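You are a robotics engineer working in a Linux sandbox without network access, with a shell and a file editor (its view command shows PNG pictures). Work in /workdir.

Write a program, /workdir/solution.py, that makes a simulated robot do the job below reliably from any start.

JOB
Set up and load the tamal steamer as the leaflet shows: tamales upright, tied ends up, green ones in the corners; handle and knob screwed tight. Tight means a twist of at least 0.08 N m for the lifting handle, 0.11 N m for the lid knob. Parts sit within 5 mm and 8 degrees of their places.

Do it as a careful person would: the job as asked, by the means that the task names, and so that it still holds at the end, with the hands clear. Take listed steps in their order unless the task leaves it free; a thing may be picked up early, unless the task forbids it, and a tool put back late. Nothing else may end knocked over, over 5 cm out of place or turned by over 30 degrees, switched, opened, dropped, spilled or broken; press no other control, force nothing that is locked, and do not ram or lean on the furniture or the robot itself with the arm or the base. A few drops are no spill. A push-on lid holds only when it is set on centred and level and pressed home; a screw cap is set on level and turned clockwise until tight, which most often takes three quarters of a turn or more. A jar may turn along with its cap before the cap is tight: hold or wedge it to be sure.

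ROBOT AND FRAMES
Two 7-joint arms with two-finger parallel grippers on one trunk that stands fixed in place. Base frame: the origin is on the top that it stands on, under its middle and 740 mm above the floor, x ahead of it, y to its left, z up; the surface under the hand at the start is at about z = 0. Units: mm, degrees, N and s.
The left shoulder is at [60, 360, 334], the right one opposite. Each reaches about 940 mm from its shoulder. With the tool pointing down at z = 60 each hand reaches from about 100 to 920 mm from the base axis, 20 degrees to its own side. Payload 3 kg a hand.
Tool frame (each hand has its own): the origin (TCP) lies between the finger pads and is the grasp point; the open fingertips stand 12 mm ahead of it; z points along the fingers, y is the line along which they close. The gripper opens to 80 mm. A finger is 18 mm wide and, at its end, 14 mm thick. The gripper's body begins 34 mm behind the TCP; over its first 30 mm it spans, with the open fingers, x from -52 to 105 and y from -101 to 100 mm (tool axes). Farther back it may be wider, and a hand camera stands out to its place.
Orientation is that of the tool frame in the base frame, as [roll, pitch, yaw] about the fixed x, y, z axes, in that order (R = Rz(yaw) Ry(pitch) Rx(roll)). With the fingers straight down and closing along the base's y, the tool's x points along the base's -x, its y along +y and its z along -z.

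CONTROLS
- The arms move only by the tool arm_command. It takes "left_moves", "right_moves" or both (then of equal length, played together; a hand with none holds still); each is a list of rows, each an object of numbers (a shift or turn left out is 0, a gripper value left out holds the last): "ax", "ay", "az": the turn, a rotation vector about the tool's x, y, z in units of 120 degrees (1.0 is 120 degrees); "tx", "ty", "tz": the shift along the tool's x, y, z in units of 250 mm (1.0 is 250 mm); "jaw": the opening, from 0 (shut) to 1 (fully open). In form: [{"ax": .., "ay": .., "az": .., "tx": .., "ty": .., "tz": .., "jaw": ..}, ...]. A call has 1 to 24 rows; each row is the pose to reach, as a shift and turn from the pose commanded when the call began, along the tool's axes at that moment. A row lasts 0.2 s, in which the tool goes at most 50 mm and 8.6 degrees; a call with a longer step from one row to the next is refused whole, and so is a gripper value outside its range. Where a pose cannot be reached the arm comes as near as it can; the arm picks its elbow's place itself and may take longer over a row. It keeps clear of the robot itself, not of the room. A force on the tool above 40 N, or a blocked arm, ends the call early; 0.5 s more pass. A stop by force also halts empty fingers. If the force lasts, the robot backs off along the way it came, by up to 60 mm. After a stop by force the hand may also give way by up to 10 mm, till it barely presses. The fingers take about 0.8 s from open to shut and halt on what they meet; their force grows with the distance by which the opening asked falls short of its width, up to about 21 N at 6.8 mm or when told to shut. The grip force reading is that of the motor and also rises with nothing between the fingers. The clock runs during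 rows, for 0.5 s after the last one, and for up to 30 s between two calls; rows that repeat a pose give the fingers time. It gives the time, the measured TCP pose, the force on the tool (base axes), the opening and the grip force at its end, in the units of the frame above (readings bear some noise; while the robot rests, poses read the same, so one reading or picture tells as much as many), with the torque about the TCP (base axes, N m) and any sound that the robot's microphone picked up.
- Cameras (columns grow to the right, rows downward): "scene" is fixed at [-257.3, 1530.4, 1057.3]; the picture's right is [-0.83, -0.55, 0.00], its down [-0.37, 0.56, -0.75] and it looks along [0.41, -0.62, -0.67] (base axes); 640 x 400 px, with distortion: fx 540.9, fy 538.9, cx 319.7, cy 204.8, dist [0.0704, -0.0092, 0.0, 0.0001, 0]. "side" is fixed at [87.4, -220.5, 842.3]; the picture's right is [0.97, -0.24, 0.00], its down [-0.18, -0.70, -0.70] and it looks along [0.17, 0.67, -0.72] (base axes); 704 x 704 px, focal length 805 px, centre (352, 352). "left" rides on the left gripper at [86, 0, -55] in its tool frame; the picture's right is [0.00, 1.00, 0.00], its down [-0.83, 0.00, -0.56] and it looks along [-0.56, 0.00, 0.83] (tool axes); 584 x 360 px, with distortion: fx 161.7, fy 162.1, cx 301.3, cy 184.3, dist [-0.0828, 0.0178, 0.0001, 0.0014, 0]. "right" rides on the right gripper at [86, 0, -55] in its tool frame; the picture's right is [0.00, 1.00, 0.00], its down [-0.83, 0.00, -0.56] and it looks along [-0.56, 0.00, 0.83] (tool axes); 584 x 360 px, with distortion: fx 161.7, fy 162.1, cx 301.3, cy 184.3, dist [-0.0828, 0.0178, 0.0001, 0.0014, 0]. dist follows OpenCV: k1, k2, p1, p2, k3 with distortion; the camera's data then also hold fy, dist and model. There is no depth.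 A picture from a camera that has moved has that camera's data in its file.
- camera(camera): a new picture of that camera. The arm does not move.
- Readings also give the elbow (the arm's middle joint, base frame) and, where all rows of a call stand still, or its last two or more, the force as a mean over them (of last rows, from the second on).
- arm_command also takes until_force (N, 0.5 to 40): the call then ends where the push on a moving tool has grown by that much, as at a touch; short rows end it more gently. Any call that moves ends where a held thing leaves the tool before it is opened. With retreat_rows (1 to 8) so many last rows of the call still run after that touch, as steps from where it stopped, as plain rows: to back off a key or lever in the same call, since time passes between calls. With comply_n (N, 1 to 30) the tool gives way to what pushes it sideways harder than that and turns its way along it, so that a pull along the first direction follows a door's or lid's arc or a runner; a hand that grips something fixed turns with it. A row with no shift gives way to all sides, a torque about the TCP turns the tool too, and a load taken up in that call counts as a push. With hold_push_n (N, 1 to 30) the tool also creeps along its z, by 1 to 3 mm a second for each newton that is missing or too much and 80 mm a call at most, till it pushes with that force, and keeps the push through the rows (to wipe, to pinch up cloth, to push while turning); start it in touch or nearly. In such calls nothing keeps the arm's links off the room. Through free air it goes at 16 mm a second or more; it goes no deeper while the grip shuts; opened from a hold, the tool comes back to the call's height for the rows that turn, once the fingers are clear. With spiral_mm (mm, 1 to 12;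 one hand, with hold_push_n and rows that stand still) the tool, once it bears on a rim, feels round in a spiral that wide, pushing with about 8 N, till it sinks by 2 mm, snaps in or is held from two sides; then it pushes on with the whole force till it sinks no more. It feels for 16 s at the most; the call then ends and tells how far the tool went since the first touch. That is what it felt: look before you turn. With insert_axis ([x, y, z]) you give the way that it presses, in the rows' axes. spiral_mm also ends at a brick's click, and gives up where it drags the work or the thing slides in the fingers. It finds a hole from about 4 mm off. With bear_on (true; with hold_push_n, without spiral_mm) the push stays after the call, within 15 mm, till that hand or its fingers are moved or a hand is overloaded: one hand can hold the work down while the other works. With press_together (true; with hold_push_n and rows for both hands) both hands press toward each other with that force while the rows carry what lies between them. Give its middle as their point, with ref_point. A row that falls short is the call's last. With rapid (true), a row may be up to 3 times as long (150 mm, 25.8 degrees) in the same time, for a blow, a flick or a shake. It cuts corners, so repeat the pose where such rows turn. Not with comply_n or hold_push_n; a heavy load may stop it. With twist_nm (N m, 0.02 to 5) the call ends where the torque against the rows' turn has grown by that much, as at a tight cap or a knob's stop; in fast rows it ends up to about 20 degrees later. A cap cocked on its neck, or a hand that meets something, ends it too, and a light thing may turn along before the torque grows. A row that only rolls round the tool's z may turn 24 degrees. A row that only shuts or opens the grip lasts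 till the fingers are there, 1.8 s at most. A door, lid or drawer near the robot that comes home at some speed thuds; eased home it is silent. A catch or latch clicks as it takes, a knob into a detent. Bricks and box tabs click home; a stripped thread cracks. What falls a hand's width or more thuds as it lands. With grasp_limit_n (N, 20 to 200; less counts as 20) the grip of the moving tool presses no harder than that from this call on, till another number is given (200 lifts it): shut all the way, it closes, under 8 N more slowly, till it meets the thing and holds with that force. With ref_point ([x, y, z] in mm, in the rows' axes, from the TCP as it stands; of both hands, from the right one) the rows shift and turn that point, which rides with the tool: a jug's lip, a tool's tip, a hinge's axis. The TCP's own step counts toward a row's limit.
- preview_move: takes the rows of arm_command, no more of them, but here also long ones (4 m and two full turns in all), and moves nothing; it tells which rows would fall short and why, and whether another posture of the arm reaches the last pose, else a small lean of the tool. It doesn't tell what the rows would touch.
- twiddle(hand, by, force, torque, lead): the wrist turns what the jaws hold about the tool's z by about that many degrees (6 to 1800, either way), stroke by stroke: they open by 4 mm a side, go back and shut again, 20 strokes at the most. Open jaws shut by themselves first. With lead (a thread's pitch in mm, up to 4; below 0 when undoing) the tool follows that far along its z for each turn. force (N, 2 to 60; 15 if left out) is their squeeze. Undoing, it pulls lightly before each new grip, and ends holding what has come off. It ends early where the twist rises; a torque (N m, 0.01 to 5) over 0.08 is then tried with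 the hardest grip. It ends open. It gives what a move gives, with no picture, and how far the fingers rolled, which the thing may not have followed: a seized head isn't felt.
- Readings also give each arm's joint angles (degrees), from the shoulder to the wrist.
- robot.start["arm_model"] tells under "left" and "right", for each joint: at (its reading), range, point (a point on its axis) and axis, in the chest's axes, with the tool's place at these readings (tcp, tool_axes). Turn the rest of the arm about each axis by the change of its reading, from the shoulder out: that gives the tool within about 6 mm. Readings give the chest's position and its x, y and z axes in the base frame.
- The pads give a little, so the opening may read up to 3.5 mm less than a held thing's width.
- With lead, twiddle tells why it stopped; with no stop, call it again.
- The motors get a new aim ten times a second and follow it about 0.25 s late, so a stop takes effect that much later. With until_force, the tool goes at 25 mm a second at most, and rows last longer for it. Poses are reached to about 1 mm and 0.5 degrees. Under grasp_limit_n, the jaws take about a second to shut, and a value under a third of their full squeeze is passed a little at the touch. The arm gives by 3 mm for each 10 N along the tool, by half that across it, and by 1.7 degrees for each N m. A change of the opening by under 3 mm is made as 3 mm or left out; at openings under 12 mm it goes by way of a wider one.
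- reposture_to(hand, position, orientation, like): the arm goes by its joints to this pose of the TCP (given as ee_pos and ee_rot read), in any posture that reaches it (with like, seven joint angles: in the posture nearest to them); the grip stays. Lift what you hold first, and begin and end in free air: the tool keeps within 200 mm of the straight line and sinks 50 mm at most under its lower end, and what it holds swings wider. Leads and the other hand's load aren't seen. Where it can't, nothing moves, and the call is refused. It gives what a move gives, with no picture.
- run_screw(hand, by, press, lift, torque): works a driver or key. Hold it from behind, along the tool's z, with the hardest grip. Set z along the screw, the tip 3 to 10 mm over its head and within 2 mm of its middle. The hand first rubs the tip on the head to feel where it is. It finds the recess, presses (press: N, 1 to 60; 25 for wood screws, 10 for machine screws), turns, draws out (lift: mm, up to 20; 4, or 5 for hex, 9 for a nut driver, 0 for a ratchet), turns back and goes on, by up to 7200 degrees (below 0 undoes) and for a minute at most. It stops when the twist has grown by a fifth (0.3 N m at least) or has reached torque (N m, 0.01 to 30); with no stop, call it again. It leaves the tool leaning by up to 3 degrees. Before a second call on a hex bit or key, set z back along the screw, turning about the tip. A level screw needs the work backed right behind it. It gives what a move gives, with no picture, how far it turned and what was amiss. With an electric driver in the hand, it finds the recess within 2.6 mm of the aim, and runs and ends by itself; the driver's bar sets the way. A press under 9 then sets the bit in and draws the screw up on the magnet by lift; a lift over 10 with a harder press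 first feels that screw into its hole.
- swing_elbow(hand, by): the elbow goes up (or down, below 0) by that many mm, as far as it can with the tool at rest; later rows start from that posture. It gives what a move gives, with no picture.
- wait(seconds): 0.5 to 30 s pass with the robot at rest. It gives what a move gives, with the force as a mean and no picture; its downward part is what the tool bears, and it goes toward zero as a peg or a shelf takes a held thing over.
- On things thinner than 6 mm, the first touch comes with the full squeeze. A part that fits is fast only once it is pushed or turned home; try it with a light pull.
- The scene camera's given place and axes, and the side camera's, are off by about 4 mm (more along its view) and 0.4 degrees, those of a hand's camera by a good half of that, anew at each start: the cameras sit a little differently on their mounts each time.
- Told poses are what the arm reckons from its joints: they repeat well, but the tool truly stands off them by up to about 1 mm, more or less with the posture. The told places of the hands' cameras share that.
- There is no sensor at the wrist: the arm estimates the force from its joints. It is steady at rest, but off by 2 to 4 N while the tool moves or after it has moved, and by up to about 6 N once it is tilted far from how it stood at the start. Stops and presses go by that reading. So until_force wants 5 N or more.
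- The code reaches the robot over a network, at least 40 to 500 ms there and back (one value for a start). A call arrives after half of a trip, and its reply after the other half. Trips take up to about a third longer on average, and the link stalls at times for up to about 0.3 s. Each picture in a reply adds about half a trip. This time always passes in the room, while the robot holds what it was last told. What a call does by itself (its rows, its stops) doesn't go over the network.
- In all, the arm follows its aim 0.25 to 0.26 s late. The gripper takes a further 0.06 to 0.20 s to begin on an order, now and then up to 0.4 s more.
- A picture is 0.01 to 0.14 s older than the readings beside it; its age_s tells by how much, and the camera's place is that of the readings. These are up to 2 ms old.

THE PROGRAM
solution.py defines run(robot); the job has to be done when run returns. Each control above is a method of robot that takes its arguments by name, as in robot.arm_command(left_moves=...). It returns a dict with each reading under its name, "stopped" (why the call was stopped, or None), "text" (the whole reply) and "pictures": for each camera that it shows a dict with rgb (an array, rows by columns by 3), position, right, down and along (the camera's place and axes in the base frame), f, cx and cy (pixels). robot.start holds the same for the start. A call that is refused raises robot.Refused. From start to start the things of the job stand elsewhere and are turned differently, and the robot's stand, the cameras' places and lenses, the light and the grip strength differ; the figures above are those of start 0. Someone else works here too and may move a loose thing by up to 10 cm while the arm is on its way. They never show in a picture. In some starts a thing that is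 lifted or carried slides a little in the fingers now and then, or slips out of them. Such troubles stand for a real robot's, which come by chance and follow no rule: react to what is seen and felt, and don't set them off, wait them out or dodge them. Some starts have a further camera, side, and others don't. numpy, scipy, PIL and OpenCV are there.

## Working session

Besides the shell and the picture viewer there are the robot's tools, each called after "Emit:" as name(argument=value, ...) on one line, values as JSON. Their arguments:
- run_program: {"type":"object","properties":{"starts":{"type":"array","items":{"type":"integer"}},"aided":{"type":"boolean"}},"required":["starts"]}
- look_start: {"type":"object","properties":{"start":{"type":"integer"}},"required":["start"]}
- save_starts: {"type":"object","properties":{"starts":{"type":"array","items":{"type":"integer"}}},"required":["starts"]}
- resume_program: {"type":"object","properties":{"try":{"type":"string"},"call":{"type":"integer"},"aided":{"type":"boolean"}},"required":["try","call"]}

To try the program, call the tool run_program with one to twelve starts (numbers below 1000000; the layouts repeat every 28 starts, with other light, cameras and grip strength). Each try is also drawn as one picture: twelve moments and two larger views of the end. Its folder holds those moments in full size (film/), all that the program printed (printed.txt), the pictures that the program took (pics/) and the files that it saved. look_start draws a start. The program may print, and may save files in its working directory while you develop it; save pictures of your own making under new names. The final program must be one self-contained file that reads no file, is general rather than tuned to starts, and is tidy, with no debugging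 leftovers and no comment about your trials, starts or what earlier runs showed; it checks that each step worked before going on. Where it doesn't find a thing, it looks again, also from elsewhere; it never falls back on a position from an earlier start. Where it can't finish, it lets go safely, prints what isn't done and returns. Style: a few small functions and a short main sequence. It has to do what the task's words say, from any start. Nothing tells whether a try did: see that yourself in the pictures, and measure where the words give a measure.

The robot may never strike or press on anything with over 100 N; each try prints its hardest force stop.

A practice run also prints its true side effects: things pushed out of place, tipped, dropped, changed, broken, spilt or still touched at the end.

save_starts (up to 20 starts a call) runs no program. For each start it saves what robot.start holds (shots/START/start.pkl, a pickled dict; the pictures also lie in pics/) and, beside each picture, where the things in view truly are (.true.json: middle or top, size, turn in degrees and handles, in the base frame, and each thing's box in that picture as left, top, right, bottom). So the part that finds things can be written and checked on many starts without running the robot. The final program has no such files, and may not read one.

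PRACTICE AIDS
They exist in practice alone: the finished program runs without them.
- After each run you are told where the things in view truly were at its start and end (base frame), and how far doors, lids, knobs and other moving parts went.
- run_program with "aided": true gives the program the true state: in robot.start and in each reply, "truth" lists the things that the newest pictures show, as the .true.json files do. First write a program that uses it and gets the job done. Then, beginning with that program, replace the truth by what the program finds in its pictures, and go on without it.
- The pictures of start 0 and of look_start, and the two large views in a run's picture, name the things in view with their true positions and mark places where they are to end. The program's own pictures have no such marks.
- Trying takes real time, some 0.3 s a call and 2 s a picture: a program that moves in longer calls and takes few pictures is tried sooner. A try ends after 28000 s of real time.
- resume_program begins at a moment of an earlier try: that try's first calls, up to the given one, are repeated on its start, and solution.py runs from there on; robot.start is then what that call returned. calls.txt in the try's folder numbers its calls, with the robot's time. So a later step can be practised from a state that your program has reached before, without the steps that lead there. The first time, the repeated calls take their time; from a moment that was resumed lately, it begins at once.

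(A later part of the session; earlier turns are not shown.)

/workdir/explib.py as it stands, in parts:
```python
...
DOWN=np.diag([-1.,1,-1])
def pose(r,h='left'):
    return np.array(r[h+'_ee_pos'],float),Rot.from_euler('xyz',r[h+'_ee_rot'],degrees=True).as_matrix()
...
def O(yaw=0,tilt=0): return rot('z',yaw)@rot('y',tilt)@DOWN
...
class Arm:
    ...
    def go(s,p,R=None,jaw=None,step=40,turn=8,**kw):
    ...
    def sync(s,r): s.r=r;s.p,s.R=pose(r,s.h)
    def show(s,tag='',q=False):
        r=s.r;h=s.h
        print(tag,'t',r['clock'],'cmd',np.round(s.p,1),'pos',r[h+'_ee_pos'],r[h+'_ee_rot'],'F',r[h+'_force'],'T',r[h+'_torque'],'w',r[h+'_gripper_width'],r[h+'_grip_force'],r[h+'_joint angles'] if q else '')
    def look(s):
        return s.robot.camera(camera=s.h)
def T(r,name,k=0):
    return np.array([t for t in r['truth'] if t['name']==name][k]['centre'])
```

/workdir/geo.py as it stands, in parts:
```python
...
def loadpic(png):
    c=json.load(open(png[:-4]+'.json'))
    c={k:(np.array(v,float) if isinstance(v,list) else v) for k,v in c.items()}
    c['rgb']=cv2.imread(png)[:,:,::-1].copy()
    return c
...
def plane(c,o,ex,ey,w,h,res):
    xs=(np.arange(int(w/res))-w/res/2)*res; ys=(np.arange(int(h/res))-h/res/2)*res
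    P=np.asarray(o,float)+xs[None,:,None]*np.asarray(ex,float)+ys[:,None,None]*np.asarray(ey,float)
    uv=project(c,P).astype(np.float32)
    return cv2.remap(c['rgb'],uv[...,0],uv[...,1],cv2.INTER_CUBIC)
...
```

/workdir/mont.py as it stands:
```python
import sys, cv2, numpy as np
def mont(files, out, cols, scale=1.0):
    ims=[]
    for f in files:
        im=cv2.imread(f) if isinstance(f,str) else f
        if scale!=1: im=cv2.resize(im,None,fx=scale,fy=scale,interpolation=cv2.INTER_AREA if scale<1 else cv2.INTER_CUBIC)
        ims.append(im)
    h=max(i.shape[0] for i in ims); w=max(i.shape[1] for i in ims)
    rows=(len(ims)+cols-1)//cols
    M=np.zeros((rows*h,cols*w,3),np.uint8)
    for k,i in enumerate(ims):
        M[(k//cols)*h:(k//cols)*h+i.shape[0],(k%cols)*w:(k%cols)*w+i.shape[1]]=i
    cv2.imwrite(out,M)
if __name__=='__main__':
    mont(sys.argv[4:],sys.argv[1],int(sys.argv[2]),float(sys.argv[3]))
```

Emit:
run_program(starts=[9], aided=true)

```text
start 9: the program ran to its end; ended at 215 s after 142 calls; force stops 0; side effects: none; picture: runs/005_start9/film.png
truly, at the start (base frame, mm): tamal steamer pot middle [369.0, 575.0, 49.0], turned -92.0 degrees; steaming rack middle [238.0, 915.0, 25.0], turned -103.0 degrees; silver divider middle [340.0, 734.0, 33.0], turned 0.0 degrees; red divider middle [340.0, 802.0, 33.0], turned 0.0 degrees; silver divider middle [340.0, 700.0, 33.0], turned 0.0 degrees; red divider middle [340.0, 768.0, 33.0], turned 0.0 degrees; banana-leaf tamal middle [361.0, 372.0, 28.0], turned -103.0 degrees; banana-leaf tamal middle [350.0, 307.0, 28.0], turned -98.0 degrees; banana-leaf tamal middle [338.0, 236.0, 28.0], turned -101.0 degrees; banana-leaf tamal middle [327.0, 171.0, 28.0],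 turned -96.0 degrees; corn-husk tamal middle [229.0, 400.0, 28.0], turned -97.0 degrees; corn-husk tamal middle [216.0, 326.0, 28.0], turned -102.0 degrees; corn-husk tamal middle [205.0, 260.0, 28.0], turned -99.0 degrees; corn-husk tamal middle [193.0, 187.0, 28.0], turned -104.0 degrees; domed steamer lid middle [473.0, 976.0, 34.0], turned -92.0 degrees; lifting handle middle [195.0, 780.0, 39.0], turned -90.0 degrees
truly, at the end (base frame, mm): tamal steamer pot middle [369.0, 573.0, 49.0], turned -92.0 degrees; steaming rack middle [239.0, 914.0, 25.0], turned -103.0 degrees; silver divider middle [340.0, 734.0, 33.0], turned 0.0 degrees; red divider middle [340.0, 802.0, 33.0], turned 0.0 degrees; silver divider middle [339.0, 700.0, 33.0], turned 0.0 degrees; red divider middle [340.0, 768.0, 33.0], turned 0.0 degrees; banana-leaf tamal middle [361.0, 372.0, 28.0], turned -103.0 degrees; banana-leaf tamal middle [350.0, 307.0, 28.0], turned -98.0 degrees; banana-leaf tamal middle [338.0, 236.0, 28.0], turned -101.0 degrees; banana-leaf tamal middle [327.0, 171.0, 28.0], turned -96.0 degrees; corn-husk tamal middle [229.0, 400.0, 28.0], turned -97.0 degrees; corn-husk tamal middle [216.0, 326.0, 28.0], turned -102.0 degrees; corn-husk tamal middle [205.0, 260.0, 28.0], turned -99.0 degrees; corn-husk tamal middle [193.0, 187.0, 28.0], turned -104.0 degrees; domed steamer lid middle [473.0, 976.0, 34.0], turned -96.0 degrees; lifting handle middle [195.0, 780.0, 39.0], turned -101.0 degrees
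 the force on the tool changed by as much as was asked; the c
plate t 38.2 cmd [272.5 915.   32.4] pos [272.5, 915.0, 32.4] [-179.9, -0.1, 180.0] F [-0.5, -0.4, 1.8] T [-0.03, -0.19, 0.13] w 0.0 22.4 
STOP stopped in row 11 (left hand): the force on the tool changed by as much as was asked; the 
rstud t 44.0 cmd [237.8 915.1  62.4] pos [237.8, 915.1, 62.4] [-180.0, 0.0, 179.9] F [0.7, -0.6, 2.2] T [0.11, -0.01, 0.1] w 0.0 21.9 
rackgrip t 48.2 cmd [238. 915.  42.] pos [237.8, 914.9, 42.0] [-180.0, 0.0, 179.9] F [0.1, -0.6, 1.5] T [0.23, 0.03, 0.22] w 19.2 28.4 
STOP stopped in row 20 (left hand): the force on the tool changed by as much as was asked; the 
lidtop t 86.8 cmd [443.2 976.3  66.3] pos [443.2, 976.3, 66.3] [179.7, 0.0, -179.9] F [-0.1, 0.4, 2.8] T [-0.01, -0.07, 0.17] w 0.0 19.6 
STOP stopped in row 13 (left hand): the force on the tool changed by as much as was asked; the 
lstud t 92.5 cmd [473.8 976.2  80.3] pos [473.8, 976.2, 80.3] [-179.8, -0.2, -179.9] F [0.2, -0.9, 2.4] T [0.13, -0.07, 0.2] w 0.0 20.7 
lidgrip t 97.1 cmd [473.  976.   71.5] pos [472.4, 975.7, 71.4] [179.9, 0.4, 179.6] F [-0.3, -0.2, 1.7] T [0.24, -0.06, 0.13] w 5.1 27.7 
STOP stopped in row 9 (left hand): the force on the tool changed by as much as was asked; the c
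htop t 122.7 cmd [193.9 780.9  89.6] pos [193.9, 780.9, 89.6] [180.0, 0.2, 179.7] F [-0.4, 0.2, 2.1] T [0.02, -0.12, 0.06] w 0.0 19.9 
hgrip t 127.0 cmd [195. 780.  70.] pos [194.7, 779.2, 68.3] [-179.9, 0.2, -179.8] F [0.1, 0.6, 1.9] T [-0.01, -0.25, 0.19] w 23.0 28.5 
dgrip t 150.2 cmd [340. 700.  60.] pos [341.5, 700.7, 63.5] [-179.6, 0.6, 179.8] F [-1.2, -0.4, 15.1] T [-0.41, -0.23, 0.2] w 2.6 27.9 
pres t 155.0 cmd [380. 360. 330.] pos [380.0, 359.8, 329.3] [179.9, 0.1, -179.9] F [0.9, -0.3, 0.1] T [0.09, 0.1, 0.04] w 2.6 28.0 
STOP stopped in row 10 (left hand): the force on the tool changed by as much as was asked; the 
dgrip t 167.9 cmd [340. 768.  60.] pos [338.9, 768.2, 59.7] [-179.9, 0.1, -179.9] F [-0.3, 0.3, 2.0] T [-0.11, -0.18, 0.12] w 2.6 28.0 
pres t 173.2 cmd [380. 360. 330.] pos [379.5, 358.8, 328.9] [179.9, 0.1, -179.9] F [-0.2, 0.3, 0.3] T [-0.03, -0.03, 0.01] w 2.6 27.4 
STOP stopped in row 7 (left hand): the force on the tool changed by as much as was asked; the c
STOP stopped in row 20 (left hand): the force on the tool changed by as much as was asked; the 
rim t 212.8 cmd [368.  576.2  63.4] pos [368.0, 576.2, 63.4] [179.7, 0.1, 180.0] F [1.1, 1.0, 1.0] T [-0.15, -0.1, 0.16] w 0.0 21.6
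```

```bash
cd /workdir; cat > s1.py <<'EOF'
from geo import *
from mont import mont
import glob
fs=sorted(glob.glob('runs/005_start9/pics/*_right.png'))[1:]
print(fs)
pts=[(410,360,330),(410,360,380),(410,380,330),(410,380,400),(410,310,340),(410,310,400),(380,360,330),(380,360,330)]
ims=[]
for f,p in zip(fs,pts):
    c=loadpic(f)
    w=110 if p[1]==310 else 220
    im=plane(c,np.array(p)+[0,0,-25],[-1,0,0],[0,0,-1],w,w*0.8,w/500)
    s=500/w
    for k in range(-100,101,10):
        x=int(250+k*s);y=int(200-25*s+k*s)
        cv2.line(im,(x,0),(x,12 if k%50==0 else 6),(255,255,0),1);cv2.line(im,(0,y),(12 if k%50==0 else 6,y),(255,255,0),1)
    ims.append(im[:,:,::-1].copy())
mont(ims,'v/a.png',4)
EOF
python3 s1.py
```

```text
['runs/005_start9/pics/043_right.png', 'runs/005_start9/pics/045_right.png', 'runs/005_start9/pics/082_right.png', 'runs/005_start9/pics/085_right.png', 'runs/005_start9/pics/108_right.png', 'runs/005_start9/pics/110_right.png', 'runs/005_start9/pics/126_right.png', 'runs/005_start9/pics/142_right.png']
```

View /workdir/v/a.png

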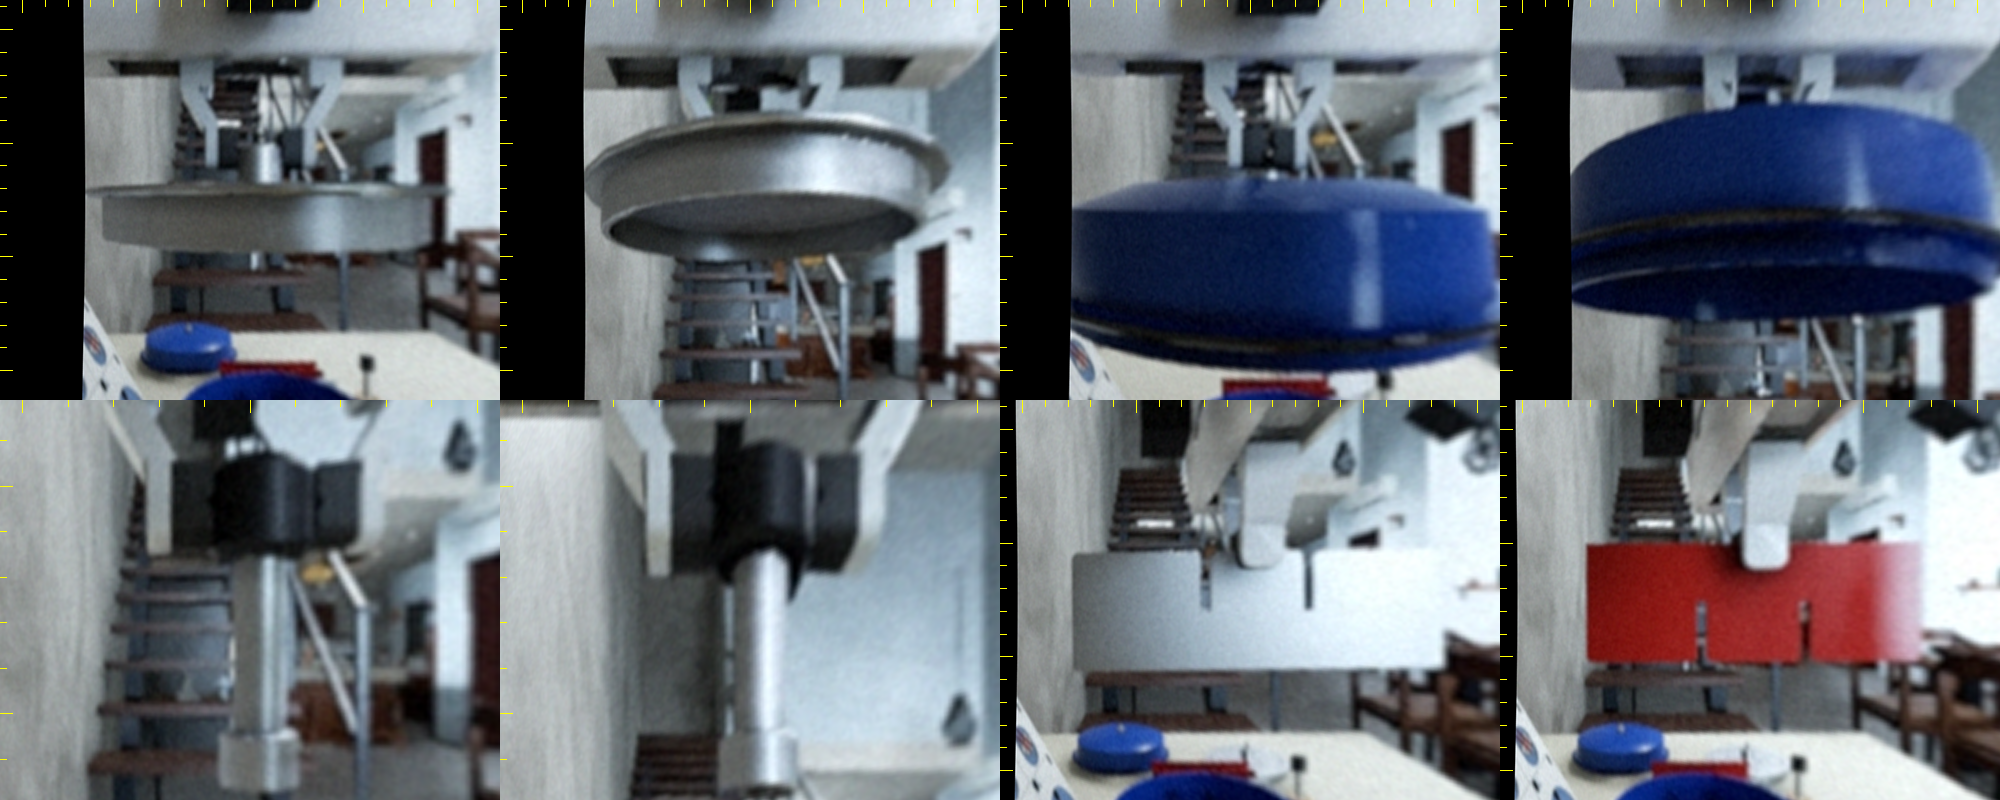

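```bash
cd /workdir; cat > s2.py <<'EOF'
from geo import *
from mont import mont
import glob
fs=sorted(glob.glob('runs/005_start9/pics/*_left.png'))
print([f[-12:-9] for f in fs])
ims=[]
for f in fs[-6:]:
    c=loadpic(f);print(f,c['position'])
    im=c['rgb'][0:270,100:500].astype(float)
    ims.append(((im/255)**0.5*255).astype(np.uint8)[:,:,::-1].copy())
mont(ims,'v/a.png',3,1.66)
EOF
python3 s2.py
```

```text
['000', '008', '010', '013', '015', '018', '020', '039', '056', '058', '060', '076', '079', '104', '123', '139', '153', '155', '158', '160', '162', '164']
runs/005_start9/pics/153_left.png [366.6 540.2 223.1]
runs/005_start9/pics/155_left.png [331.3 575.7 223.3]
runs/005_start9/pics/158_left.png [366.9 611.2 223.8]
runs/005_start9/pics/160_left.png [366.3 631.3 178.5]
runs/005_start9/pics/162_left.png [310.8 576.5 178.3]
runs/005_start9/pics/164_left.png [367.4 520.2 178. ]
```

View /workdir/v/a.png

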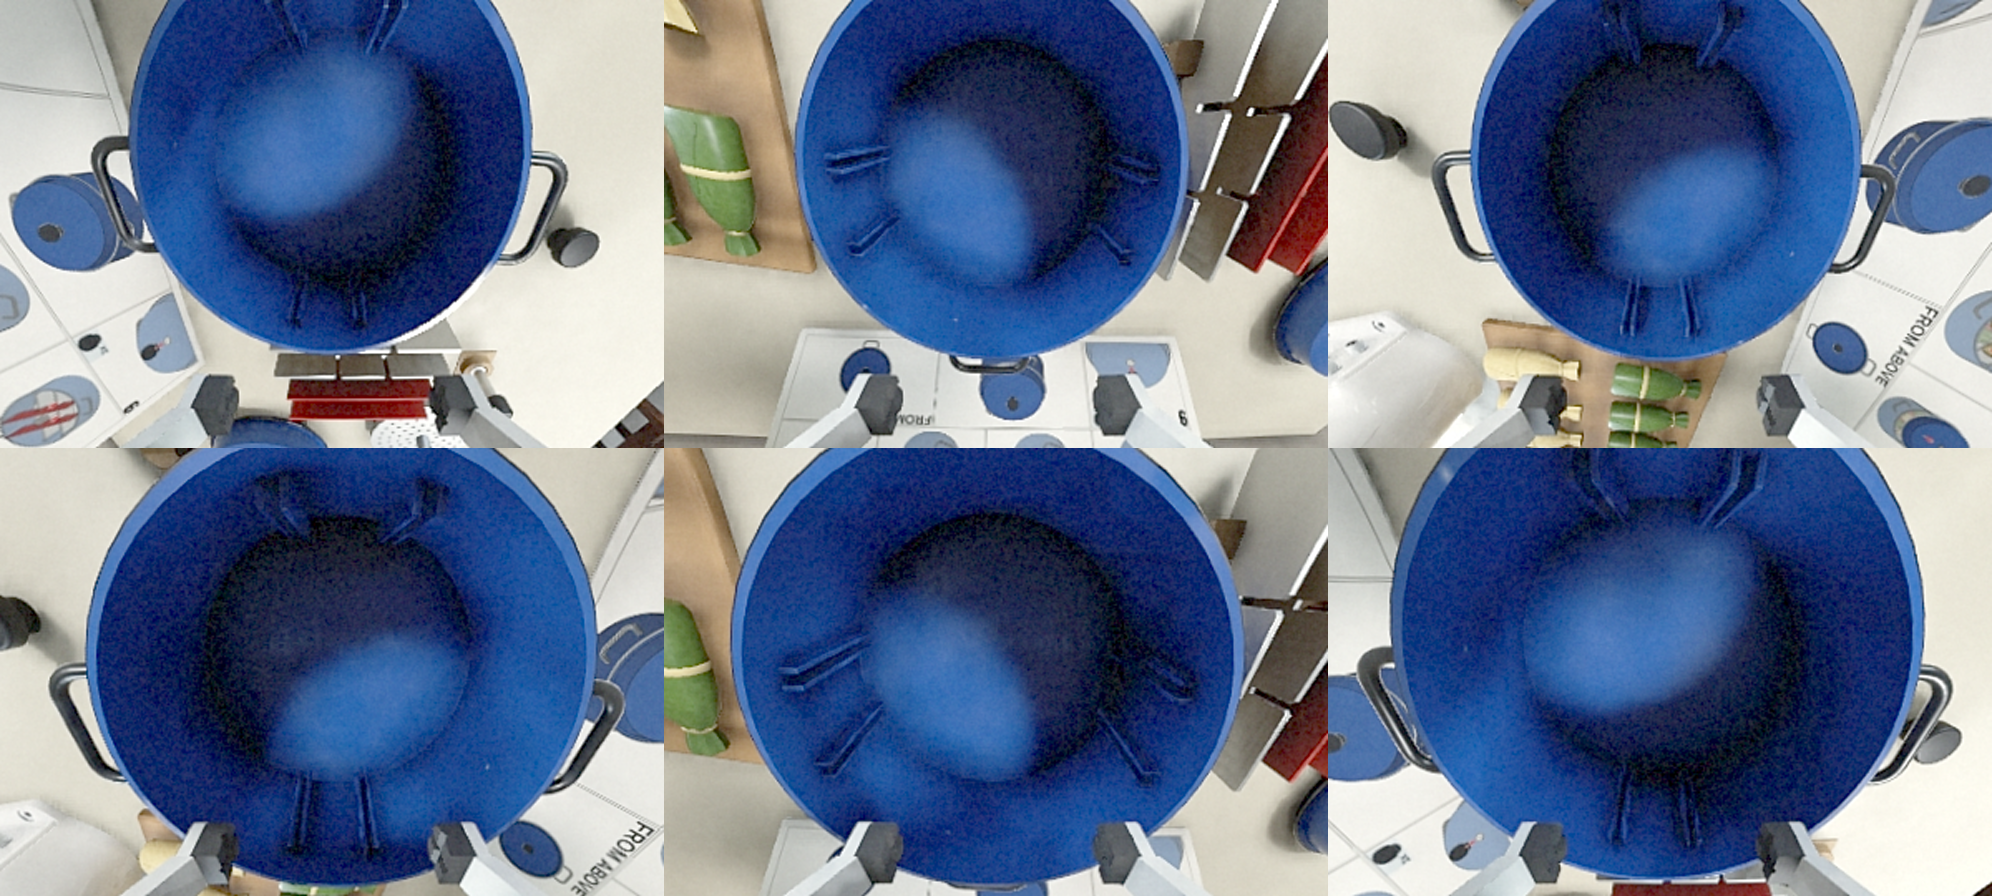

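```bash
cd /workdir; cat > s3.py <<'EOF'
from geo import *
from mont import mont
import glob
for i in range(0,28,3):
    s=pickle.load(open(f'shots/{i}/start.pkl','rb'));c=s['pictures']['left']
    R=Rot.from_euler('xyz',s['left_ee_rot'],degrees=True).as_matrix()
    print(i,np.round(R.T@(c['position']-s['left_ee_pos']),1),np.round(R.T@c['along'],4),np.round(R.T@c['right'],4))
ims=[]
for n in (8,10,13,15,20):
    c=loadpic(f'runs/005_start9/pics/{n:03d}_left.png')
    ims.append(plane(c,[238,915,20.4],[1,0,0],[0,-1,0],180,180,0.45)[:,:,::-1].copy())
mont(ims,'v/a.png',5)
c=loadpic(f'runs/005_start9/pics/020_left.png')
im=plane(c,[238,915,20.4],[1,0,0],[0,-1,0],180,180,0.25)[:,:,1].astype(np.float32)
bg=cv2.medianBlur(im.astype(np.uint8),41).astype(np.float32)
m=(im<0.55*bg).astype(np.uint8)
n,lab,st,ce=cv2.connectedComponentsWithStats(m)
P=np.array([((x-360)*.25,-(y-360)*.25) for (x,y),s in zip(ce,st) if 100<s[4]<400 and abs(s[2]-s[3])<6])
print(len(P),np.median([s[4] for s in st if 100<s[4]<400]))
from scipy.optimize import least_squares
c0=P[np.linalg.norm(P,axis=1)<72].mean(0)
for it in range(5):
    r=np.linalg.norm(P-c0,axis=1);o=np.argsort(r);g=np.zeros(len(P),int);g[o]=np.r_[0,np.cumsum(np.diff(r[o])>2.5)]
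    f=lambda c:np.concatenate([(lambda q:q-q.mean())(np.linalg.norm(P[g==k]-c,axis=1)) for k in set(g)])
    c0=least_squares(f,c0).x
print(c0)
for k in sorted(set(g)):
    Q=P[g==k]-c0;print(k,len(Q),np.round(np.linalg.norm(Q,axis=1).mean(),2),np.round(np.sort((np.degrees(np.arctan2(Q[:,1],Q[:,0]))+103)%360),1))
EOF
python3 s3.py
```

```text
0 [ 85.2   0.7 -54.6] [-5.627e-01 -6.000e-04  8.266e-01] [-7.e-04  1.e+00  3.e-04]
3 [ 85.7  -0.9 -54.4] [-0.5611 -0.001   0.8278] [0.    1.    0.001]
6 [ 84.7  -0.2 -54.5] [-5.627e-01 -3.000e-04  8.267e-01] [-8.e-04  1.e+00 -1.e-04]
9 [ 86.6   0.9 -54.4] [-5.620e-01 -1.000e-04  8.271e-01] [-1.e-04  1.e+00  2.e-04]
12 [ 84.5  -0.1 -54.4] [-5.611e-01  7.000e-04  8.277e-01] [-8.0e-04  1.0e+00 -1.3e-03]
15 [ 85.8   0.6 -54.4] [-5.617e-01  1.000e-04  8.274e-01] [9.e-04 1.e+00 3.e-04]
18 [ 86.3   0.3 -54.1] [-0.5626 -0.0012  0.8267] [-1.5e-03  1.0e+00  6.0e-04]
21 [ 86.1  -0.4 -54.3] [-5.623e-01  1.000e-04  8.270e-01] [-4.e-04  1.e+00 -3.e-04]
24 [ 86.   -0.9 -54.4] [-0.5625  0.0019  0.8268] [-7.0e-04  1.0e+00 -2.7e-03]
27 [ 85.9  -1.1 -54.4] [-5.618e-01  7.000e-04  8.272e-01] [ 9.e-04  1.e+00 -3.e-04]
76 228.0
[ 0.09340554 -0.67471058]
0 1 8.27 [237.2]
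1 10 20.34 [ 35.9  71.7 107.8 143.7 179.8 215.7 251.7 287.8 323.7 359.9]
2 16 33.43 [ 22.2  44.8  67.3  89.7 112.3 134.8 157.4 179.8 202.2 224.8 247.3 269.7
 292.2 314.8 337.5 359.9]
3 22 46.51 [ 16.2  32.6  48.9  65.2  81.5  97.8 114.2 130.7 147.1 163.5 179.8 196.2
 212.5 228.8 245.2 261.5 277.8 294.3 310.7 327.1 343.5 359.8]
4 27 59.54 [ 12.7  25.5  38.4  51.1  64.1  76.9  89.7 102.6 115.5 128.4 141.2 154.1
 167.1 179.9 192.7 205.5 218.3 231.2 244.1 256.9 269.6 295.5 308.4 321.2
 334.2 347.  359.8]
```

View /workdir/v/a.png

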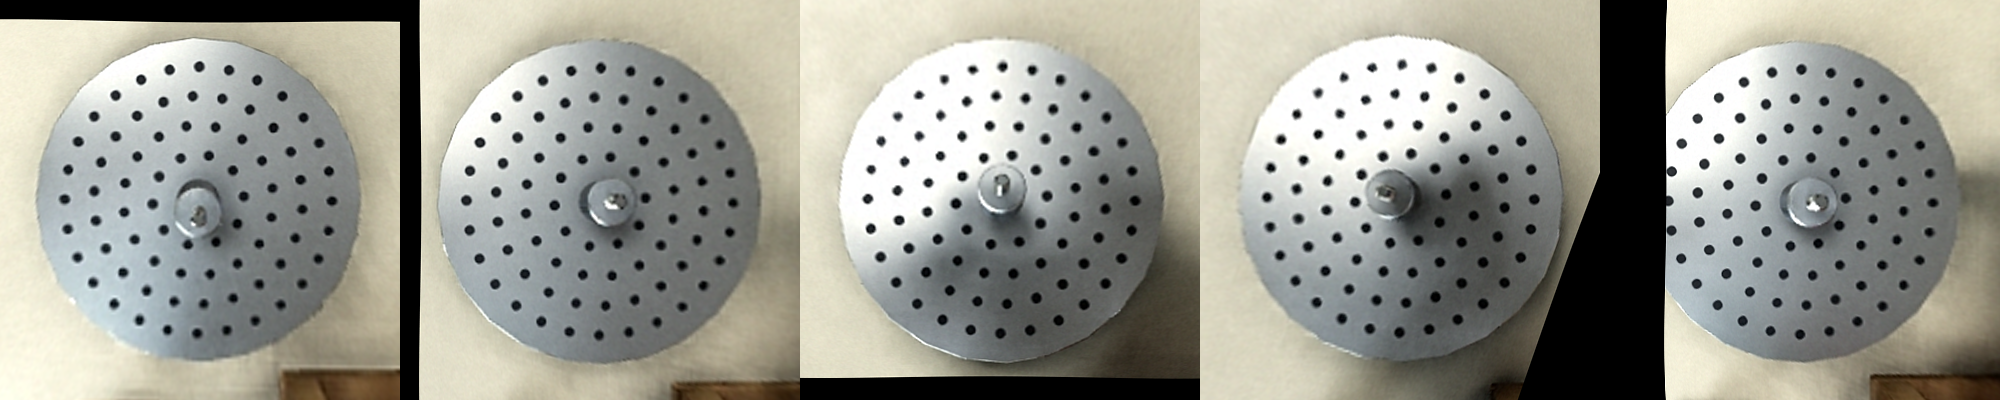

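```bash
cd /workdir; cat >> explib.py <<'EOF'
def tr(r,*names):
    for t in r.get('truth',[]):
        if any(n in t['name'] for n in names): print('   TRUE',t['name'],t['centre'],t['yaw'],t['tilt'],t['foot_top_z'])
def extra(r):
    ls=[l for l in r['text'].split('\n') if not l.startswith(('left_','right_','chest','clock'))]
    print('   TEXT',ls,[k for k in r if k not in('stopped','text','clock','pictures','truth') and not k.startswith(('left_','right_','chest'))])
def camrel(r,h='left'):
    p,R=pose(r,h);c=r['pictures'][h];return np.round(R.T@(c['position']-p),2),np.round(R.T@c['along'],4)
EOF
cat explib.py > solution.py; cat >> solution.py <<'EOF'
def run(robot):
    a=Arm(robot)
    rack=T(robot.start,'steaming rack');pot=T(robot.start,'tamal steamer pot')
    a.go([rack[0],rack[1],150],DOWN,jaw=40)
    r=a.look();print(list(r.keys()))
    a.go([rack[0],rack[1],55]);a.go(a.p,jaw=0);a.show('grip')
    a.go([rack[0],rack[1],200]);a.show('up');a.go([pot[0],pot[1],200]);a.go([pot[0],pot[1],90]);a.go([pot[0],pot[1],66],step=4,until_force=6);a.show('down')
    a.go(a.p,jaw=20);extra(a.r);a.go([pot[0],pot[1],170],jaw=50);r=a.look();tr(r,'rack','pot')
    rk=T(r,'steaming rack')
    a.go([195,780,170]);a.go([195,780,68]);a.go(a.p,jaw=0);a.show('grip')
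    a.go([195,780,200]);a.go([rk[0],rk[1],200],O(140));a.go([rk[0],rk[1],128]);a.show('over');tr(a.look(),'handle')
    a.go([rk[0],rk[1],105],step=1,until_force=6);a.show('touch');extra(a.r)
    for k in range(6):
        r=robot.arm_command(left_moves=[dict(az=7.5*(i+1)/120) for i in range(6)],hold_push_n=6,twist_nm=0.15);a.sync(r);a.show('turn');extra(r)
    tr(a.look(),'handle','rack','pot')
    for k in range(3):
        r=robot.twiddle(hand='left',by=720,force=15,torque=0.08,lead=1.0);a.sync(r);a.show('twiddle');extra(r);print(r['stopped'])
        tr(a.look(),'handle','rack','pot')
    a.go(a.p+[0,0,80],jaw=50)
EOF
```

```text
(no output)
```

Emit:
run_program(starts=[9], aided=true)

```text
start 9: the program ran to its end; ended at 187 s after 33 calls; force stops 0; side effects: none; picture: runs/006_start9/film.png
truly, at the start (base frame, mm): tamal steamer pot middle [369.0, 575.0, 49.0], turned -92.0 degrees; steaming rack middle [238.0, 915.0, 25.0], turned -103.0 degrees; silver divider middle [340.0, 734.0, 33.0], turned 0.0 degrees; red divider middle [340.0, 802.0, 33.0], turned 0.0 degrees; silver divider middle [340.0, 700.0, 33.0], turned 0.0 degrees; red divider middle [340.0, 768.0, 33.0], turned 0.0 degrees; banana-leaf tamal middle [361.0, 372.0, 28.0], turned -103.0 degrees; banana-leaf tamal middle [350.0, 307.0, 28.0], turned -98.0 degrees; banana-leaf tamal middle [338.0, 236.0, 28.0], turned -101.0 degrees; banana-leaf tamal middle [327.0, 171.0, 28.0], turned -96.0 degrees; corn-husk tamal middle [229.0, 400.0, 28.0], turned -97.0 degrees; corn-husk tamal middle [216.0, 326.0, 28.0], turned -102.0 degrees; corn-husk tamal middle [205.0, 260.0, 28.0], turned -99.0 degrees; corn-husk tamal middle [193.0, 187.0, 28.0], turned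 -104.0 degrees; domed steamer lid middle [473.0, 976.0, 34.0], turned -92.0 degrees; lifting handle middle [195.0, 780.0, 39.0], turned -90.0 degrees
truly, at the end (base frame, mm): tamal steamer pot middle [369.0, 575.0, 49.0], turned -92.0 degrees; steaming rack middle [223.0, 968.0, 25.0], turned 145.0 degrees; silver divider middle [340.0, 734.0, 33.0], turned 0.0 degrees; red divider middle [340.0, 802.0, 33.0], turned 0.0 degrees; silver divider middle [340.0, 700.0, 33.0], turned 0.0 degrees; red divider middle [340.0, 768.0, 33.0], turned 0.0 degrees; banana-leaf tamal middle [361.0, 372.0, 28.0], turned -103.0 degrees; banana-leaf tamal middle [350.0, 307.0, 28.0], turned -98.0 degrees; banana-leaf tamal middle [338.0, 236.0, 28.0], turned -101.0 degrees; banana-leaf tamal middle [327.0, 171.0, 28.0], turned -96.0 degrees; corn-husk tamal middle [229.0, 400.0, 28.0], turned -97.0 degrees; corn-husk tamal middle [216.0, 326.0, 28.0], turned -102.0 degrees; corn-husk tamal middle [205.0, 260.0, 28.0], turned -99.0 degrees; corn-husk tamal middle [193.0, 187.0, 28.0], turned -104.0 degrees; domed steamer lid middle [473.0, 976.0, 34.0], turned -92.0 degrees; lifting handle middle [223.0, 968.0, 77.0], turned -84.0 degrees
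urn t 37.1 cmd [223.1 968.7 108.4] pos [223.1, 968.7, 108.4] [179.9, 0.1, 139.7] F [-1.8, 0.0, 6.2] T [-0.08, -0.16, 0.19] w 24.0 28.2 
   TEXT ["left joints allow a turn about the tool's z of: [130.0, -270.0]"] ["left joints allow a turn about the tool's z of"]
turn t 38.9 cmd [223.6 968.8 108.3] pos [223.6, 968.8, 108.3] [179.8, -0.1, 94.7] F [1.2, 1.0, 7.6] T [-0.09, -0.19, 0.04] w 24.0 28.1 
   TEXT ["left joints allow a turn about the tool's z of: [80.0, -310.0]"] ["left joints allow a turn about the tool's z of"]
turn t 41.2 cmd [223.7 967.9 108.4] pos [223.7, 967.9, 108.4] [179.9, -0.2, 56.6] F [0.6, 2.1, 1.7] T [-0.17, -0.04, 0.16] w 24.0 28.0 
   TEXT ["left joints allow a turn about the tool's z of: [40.0, -350.0]", 'stopped in row 6 (left hand): the torque grew by the amount asked; the commanded pose is now the measured one'] ["left joints allow a turn about the tool's z of", 'stopped in row 6 (left hand)']
   TRUE tamal steamer pot [369.0, 575.0, 49.0] -92.0 0 [0.0, 98.0]
   TRUE steaming rack [223.0, 967.0, 25.0] -108.0 0 [0.0, 50.0]
   TRUE lifting handle [222.0, 967.0, 79.0] 147.0 0 [42.0, 116.0]
twiddle t 97.5 cmd [223.1 967.2 107.6] pos [223.1, 967.2, 107.6] [179.8, 0.2, 55.8] F [1.8, -0.5, 0.8] T [-0.04, -0.02, 0.17] w 37.4 0.0 
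   TEXT ['fingers rolled: 720.0', 'strokes: 5'] ['fingers rolled', 'strokes']
None
   TRUE tamal steamer pot [369.0, 575.0, 49.0] -92.0 0 [0.0, 98.0]
   TRUE steaming rack [223.0, 967.0, 25.0] 178.0 0 [0.0, 50.0]
   TRUE lifting handle [223.0, 967.0, 78.0] 146.0 0 [41.0, 115.0]
twiddle t 159.5 cmd [221.7 968.2 105.5] pos [221.7, 968.2, 105.5] [-179.6, 0.0, 109.2] F [-0.6, -0.1, -0.7] T [-0.02, -0.32, 0.02] w 36.8 0.0 
   TEXT ['fingers rolled: 547.0', 'strokes: 7'] ['fingers rolled', 'strokes']
None
   TRUE tamal steamer pot [369.0, 575.0, 49.0] -92.0 0 [0.0, 98.0]
   TRUE steaming rack [221.0, 969.0, 25.0] -136.0 0 [0.0, 50.0]
   TRUE lifting handle [221.0, 969.0, 77.0] -1.0 0 [40.0, 114.0]
twiddle t 185.7 cmd [222.5 967.3 104.3] pos [222.5, 967.3, 104.3] [-179.9, -0.5, -162.2] F [-0.6, -0.5, 0.8] T [0.14, -0.12, 0.07] w 37.4 0.0 
   TEXT ['fingers rolled: 93.0', 'strokes: 3', 'stopped: the twist at the wrist rose to the torque asked for'] ['fingers rolled', 'strokes']
the twist at the wrist rose to the torque asked for
   TRUE tamal steamer pot [369.0, 575.0, 49.0] -92.0 0 [0.0, 98.0]
   TRUE steaming rack [223.0, 968.0, 25.0] 145.0 0 [0.0, 50.0]
   TRUE lifting handle [223.0, 968.0, 77.0] -84.0 0 [40.0, 114.0]
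```

```bash
cd /workdir; head -24 runs/006_start9/printed.txt | cut -c1-230; cat runs/006_start9/calls.txt | head -12 | tr '\n' ';'; python3 mont.py v/a.png 3 0.8 $(ls runs/006_start9/pics/*_left.png | sed -n '2,4p')
```

```text
['stopped', 'text', 'taken', 'truth', 'pictures']
grip t 5.0 cmd [238. 915.  55.] pos [238.1, 915.0, 55.2] [-180.0, 0.0, 179.9] F [1.1, -0.3, 1.6] T [0.05, -0.02, 0.15] w 0.0 21.7 
up t 6.4 cmd [238. 915. 200.] pos [237.9, 914.2, 200.0] [-180.0, 0.0, 179.9] F [-1.0, 0.8, 1.9] T [-0.07, -0.24, 0.04] w 0.0 22.1 
down t 12.1 cmd [369. 575.  66.] pos [368.6, 575.0, 65.5] [-180.0, 0.0, 179.9] F [1.0, 0.5, 0.8] T [-0.01, 0.01, 0.24] w 0.0 22.0 
   TEXT ["left joints allow a turn about the tool's z of: [220.0, -200.0]"] ["left joints allow a turn about the tool's z of"]
   TRUE tamal steamer pot [369.0, 575.0, 49.0] -92.0 0 [0.0, 98.0]
   TRUE steaming rack [223.0, 968.0, 25.0] -103.0 0 [0.0, 50.0]
grip t 19.0 cmd [195. 780.  68.] pos [194.7, 779.7, 67.6] [-180.0, 0.0, 179.9] F [0.9, -0.3, 1.4] T [0.01, -0.08, -0.02] w 24.0 28.4 
over t 25.7 cmd [223. 968. 128.] pos [223.1, 968.2, 128.1] [180.0, 0.0, -40.3] F [0.0, 0.5, 0.7] T [-0.12, -0.35, 0.16] w 24.0 27.9 
   TRUE lifting handle [221.0, 969.0, 99.0] 50.0 0 [62.0, 136.0]
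STOP stopped in row 17 (left hand): the force on the tool changed by as much as was asked; the 
touch t 29.8 cmd [223.2 967.7 114.2] pos [223.2, 967.7, 114.2] [179.9, -0.1, -40.3] F [0.0, -1.5, 0.6] T [0.12, -0.06, 0.24] w 24.0 28.2 
   TEXT ["left joints allow a turn about the tool's z of: [310.0, -90.0]", "stopped in row 17 (left hand): the force on the tool changed by as much as was asked; the commanded pose now lies on the row's line, as far along as the t
turn t 31.6 cmd [222.1 968.9 108.7] pos [222.1, 968.9, 108.7] [-180.0, 0.3, -85.2] F [-0.4, -0.7, 5.2] T [0.11, -0.03, 0.19] w 24.0 28.2 
   TEXT ["left joints allow a turn about the tool's z of: [260.0, -130.0]"] ["left joints allow a turn about the tool's z of"]
turn t 33.4 cmd [222.5 968.4 108.6] pos [222.5, 968.4, 108.6] [180.0, 0.3, -130.5] F [-2.0, 0.2, 7.4] T [-0.08, -0.15, 0.15] w 24.0 29.0 
   TEXT ["left joints allow a turn about the tool's z of: [220.0, -180.0]"] ["left joints allow a turn about the tool's z of"]
turn t 35.2 cmd [222.6 968.6 108.5] pos [222.6, 968.6, 108.5] [179.9, 0.2, -175.2] F [0.3, 0.9, 6.6] T [-0.06, -0.03, 0.19] w 24.0 27.9 
   TEXT ["left joints allow a turn about the tool's z of: [170.0, -220.0]"] ["left joints allow a turn about the tool's z of"]
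turn t 37.1 cmd [223.1 968.7 108.4] pos [223.1, 968.7, 108.4] [179.9, 0.1, 139.7] F [-1.8, 0.0, 6.2] T [-0.08, -0.16, 0.19] w 24.0 28.2 
   TEXT ["left joints allow a turn about the tool's z of: [130.0, -270.0]"] ["left joints allow a turn about the tool's z of"]
turn t 38.9 cmd [223.6 968.8 108.3] pos [223.6, 968.8, 108.3] [179.8, -0.1, 94.7] F [1.2, 1.0, 7.6] T [-0.09, -0.19, 0.04] w 24.0 28.1 
   TEXT ["left joints allow a turn about the tool's z of: [80.0, -310.0]"] ["left joints allow a turn about the tool's z of"]
turn t 41.2 cmd [223.7 967.9 108.4] pos [223.7, 967.9, 108.4] [179.9, -0.2, 56.6] F [0.6, 2.1, 1.7] T [-0.17, -0.04, 0.16] w 24.0 28.0 
1 2.2 s arm_command;2 2.3 s camera;3 3.6 s arm_command;4 5.0 s arm_command;5 6.4 s arm_command;6 9.0 s arm_command;7 10.2 s arm_command;8 12.1 s arm_command;9 13.1 s arm_command;10 14.3 s arm_command;11 14.4 s camera;12 16.6 s arm_command;
```

View /workdir/v/a.png

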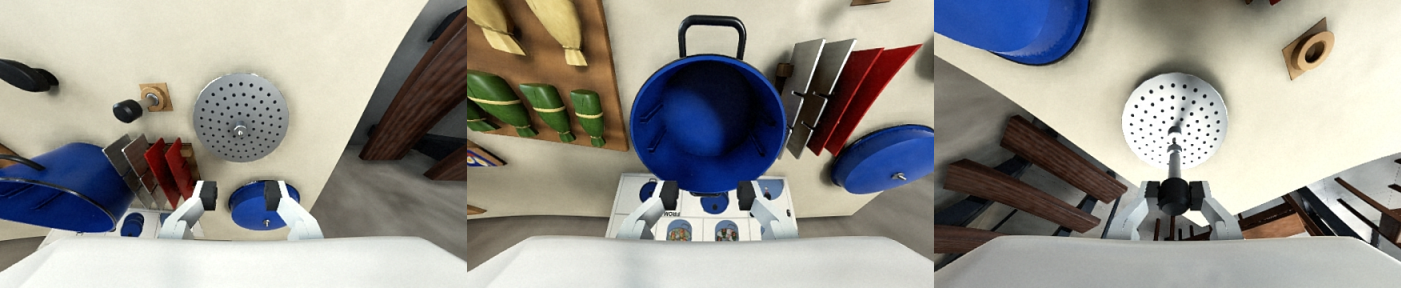

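```bash
cd /workdir; cat >> explib.py <<'EOF'
def get(r,name):
    return [t for t in r['truth'] if t['name']==name][0]
def rack_in(a):
    rack=T(a.robot.start,'steaming rack')
    a.go([rack[0],rack[1],120],DOWN,jaw=40)
    r=a.look();rack=T(r,'steaming rack');pot=T(a.robot.start,'tamal steamer pot')
    a.go([rack[0],rack[1],100]);a.go([rack[0],rack[1],55]);a.go(a.p,jaw=0);a.show('grip')
    a.go([rack[0],rack[1],200]);a.go([pot[0],pot[1],200]);a.go([pot[0],pot[1],90]);a.go([pot[0],pot[1],66],step=4,until_force=6);a.show('down')
    a.go(a.p,jaw=20);extra(a.r);a.go([pot[0],pot[1],170],jaw=50);r=a.look();tr(r,'rack','pot')
    return T(r,'steaming rack')
def handle_over(a,rk):
    a.go([195,780,140]);h=T(a.look(),'lifting handle');a.go([h[0],h[1],68]);a.go(a.p,jaw=0);a.show('grip')
    a.go([195,780,200]);a.go([rk[0],rk[1],200],O(140));a.go([rk[0],rk[1],128]);h=T(a.look(),'lifting handle');print(h,rk)
    a.go(a.p+[rk[0]-h[0],rk[1]-h[1],0])
EOF
cat explib.py > solution.py; cat >> solution.py <<'EOF'
def run(robot):
    a=Arm(robot)
    rk=rack_in(a);handle_over(a,rk)
    print('free air');o=[]
    for k in range(10):
        r=robot.arm_command(left_moves=[dict(az=5*(i+1)/120) for i in range(3)]);a.sync(r);o.append(r['left_torque'][2])
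    print(o);o=[]
    for k in range(5):
        r=robot.wait(seconds=.5);o.append(r['left_torque'][2])
    print(o);o=[]
    for k in range(10):
        r=robot.arm_command(left_moves=[dict(az=-5*(i+1)/120) for i in range(3)]);a.sync(r);o.append(r['left_torque'][2])
    print(o)
    h=T(a.look(),'lifting handle');a.go(a.p+[rk[0]-h[0],rk[1]-h[1],0])
    a.go([a.p[0],a.p[1],105],step=1,until_force=6);a.show('touch')
    tot=0
    for stroke in range(5):
        for k in range(9):
            r=robot.arm_command(left_moves=[dict(az=7.5*(i+1)/120) for i in range(4)],hold_push_n=8 if stroke<4 else 25);a.sync(r);tot+=30
            t=a.look();h=get(t,'lifting handle');rc=get(t,'steaming rack');p=get(t,'tamal steamer pot')
            print(tot,r['left_ee_pos'],r['left_force'][2],'Tz',r['left_torque'][2],'h',h['yaw'],h['centre'],'rack',rc['yaw'],'pot',p['yaw'],[l for l in r['text'].split('\n') if not l.startswith(('left','right','chest','clock'))])
        z=a.p[2];a.go(a.p,jaw=40);a.go(a.p,O(5));a.go(a.p,O(140));a.go(a.p,jaw=0)
    a.go(a.p,jaw=50);a.go(a.p+[0,0,80],jaw=50)
EOF
```

```text
(no output)
```

Emit:
run_program(starts=[9], aided=true)

```text
start 9: the program crashed; ended at 193 s after 161 calls; force stops 0; side effects: none; picture: runs/007_start9/film.png
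truly, at the start (base frame, mm): tamal steamer pot middle [369.0, 575.0, 49.0], turned -92.0 degrees; steaming rack middle [238.0, 915.0, 25.0], turned -103.0 degrees; silver divider middle [340.0, 734.0, 33.0], turned 0.0 degrees; red divider middle [340.0, 802.0, 33.0], turned 0.0 degrees; silver divider middle [340.0, 700.0, 33.0], turned 0.0 degrees; red divider middle [340.0, 768.0, 33.0], turned 0.0 degrees; banana-leaf tamal middle [361.0, 372.0, 28.0], turned -103.0 degrees; banana-leaf tamal middle [350.0, 307.0, 28.0], turned -98.0 degrees; banana-leaf tamal middle [338.0, 236.0, 28.0], turned -101.0 degrees; banana-leaf tamal middle [327.0, 171.0, 28.0], turned -96.0 degrees; corn-husk tamal middle [229.0, 400.0, 28.0], turned -97.0 degrees; corn-husk tamal middle [216.0, 326.0, 28.0], turned -102.0 degrees; corn-husk tamal middle [205.0, 260.0, 28.0], turned -99.0 degrees; corn-husk tamal middle [193.0, 187.0, 28.0], turned -104.0 degrees; domed steamer lid middle [473.0, 976.0, 34.0], turned -92.0 degrees; lifting handle middle [195.0, 780.0, 39.0], turned -90.0 degrees
truly, at the end (base frame, mm): tamal steamer pot middle [369.0, 575.0, 49.0], turned -92.0 degrees; steaming rack middle [371.0, 577.0, 29.0], turned 161.0 degrees; silver divider middle [340.0, 734.0, 33.0], turned 0.0 degrees; red divider middle [340.0, 802.0, 33.0], turned 0.0 degrees; silver divider middle [340.0, 700.0, 33.0], turned 0.0 degrees; red divider middle [340.0, 768.0, 33.0], turned 0.0 degrees; banana-leaf tamal middle [361.0, 372.0, 28.0], turned -103.0 degrees; banana-leaf tamal middle [350.0, 307.0, 28.0], turned -98.0 degrees; banana-leaf tamal middle [338.0, 236.0, 28.0], turned -101.0 degrees; corn-husk tamal middle [229.0, 400.0, 28.0], turned -97.0 degrees;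 corn-husk tamal middle [216.0, 326.0, 28.0], turned -102.0 degrees; corn-husk tamal middle [205.0, 260.0, 28.0], turned -99.0 degrees; corn-husk tamal middle [193.0, 187.0, 28.0], turned -104.0 degrees; domed steamer lid middle [473.0, 976.0, 34.0], turned -92.0 degrees; lifting handle middle [371.0, 577.0, 82.0], turned -155.0 degrees; lid knob middle [162.0, 619.0, 14.0], turned -117.0 degrees
k -110.0 pot -92.0 []
990 [369.3, 574.3, 102.6] 5.6 Tz 0.04 h 140.0 [369.0, 575.0, 81.0] rack -110.0 pot -92.0 []
1020 [369.3, 574.2, 102.5] 7.5 Tz 0.13 h 110.0 [369.0, 575.0, 81.0] rack -110.0 pot -92.0 []
1050 [369.7, 574.5, 102.4] 8.4 Tz -0.02 h 80.0 [369.0, 575.0, 81.0] rack -110.0 pot -92.0 []
1080 [369.2, 573.9, 102.3] 8.6 Tz 0.26 h 50.0 [369.0, 575.0, 81.0] rack -111.0 pot -92.0 []
1110 [371.0, 575.6, 98.1] 20.6 Tz 0.52 h 34.0 [371.0, 575.0, 81.0] rack -119.0 pot -92.0 []
1140 [371.5, 575.4, 97.7] 23.1 Tz 0.61 h 6.0 [371.0, 575.0, 81.0] rack -147.0 pot -92.0 []
1170 [370.9, 575.2, 94.5] 24.4 Tz 0.61 h 0.0 [370.0, 575.0, 81.0] rack -153.0 pot -92.0 []
1200 [371.2, 575.5, 94.1] 25.6 Tz 0.43 h -27.0 [370.0, 575.0, 81.0] rack 179.0 pot -92.0 []
1230 [369.8, 574.4, 86.3] 20.3 Tz 0.34 h -31.0 [369.0, 575.0, 81.0] rack 175.0 pot -92.0 []
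1260 [370.0, 574.1, 84.3] 24.4 Tz 0.4 h -32.0 [369.0, 575.0, 81.0] rack 175.0 pot -92.0 []
1290 [370.4, 575.3, 83.9] 23.7 Tz 0.52 h -36.0 [370.0, 577.0, 81.0] rack 171.0 pot -92.0 []
1320 [371.7, 576.1, 83.8] 25.7 Tz 0.44 h -43.0 [371.0, 577.0, 81.0] rack 163.0 pot -92.0 []
1350 [371.7, 575.7, 83.8] 22.1 Tz 0.51 h -46.0 [371.0, 576.0, 81.0] rack 161.0 pot -92.0 []
clock: 192.8
left_ee_pos: [368.5, 574.0, 155.4]
left_ee_rot: [-180.0, 0.4, -40.5]
left_force: [-0.4, -1.2, 1.6]
left_torque: [0.28, -0.21, -0.05]
left_gripper_width: 49.9
left_grip_force: 0.0
left_joint angles: [-11.3, -10.1, -25.2, 160.3, -9.6, 29.2, 111.7]
left_elbow: [70.9, 398.1, 657.8]
right_ee_pos: [622.4, 0.1, 338.1]
right_ee_rot: [180.0, 0.0, -179.9]
right_force: [-0.1, -0.3, -1.1]
right_torque: [0.02, -0.06, 0.0]
right_gripper_width: 80.0
right_grip_force: 0.1
right_joint angles: [29.2, 21.2, 4.1, 88.9, -1.6, 70.0, 33.5]
right_elbow: [223.9, -261.8, 599.1]
left joints allow a turn about the tool's z of: [360.0, -10.0]
chest position: [0.1, 0.1, 334.0]
chest axes: [[1.0, 0.0001, 0.0], [-0.0001, 1.0, 0.0], [0.0, 0.0, 1.0]]
Traceback (most recent call last):
  File "solution.py", line 88, in run
    a.go(a.p,jaw=50);a.go(a.p+[0,0,80],jaw=50)
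                     ~~~~^^^^^^^^^^^^^^^^^^^^^
  File "solution.py", line 34, in go
    print(s.r['text']);raise RuntimeError('short')
                       ^^^^^^^^^^^^^^^^^^^^^^^^^^^
RuntimeError: short
```

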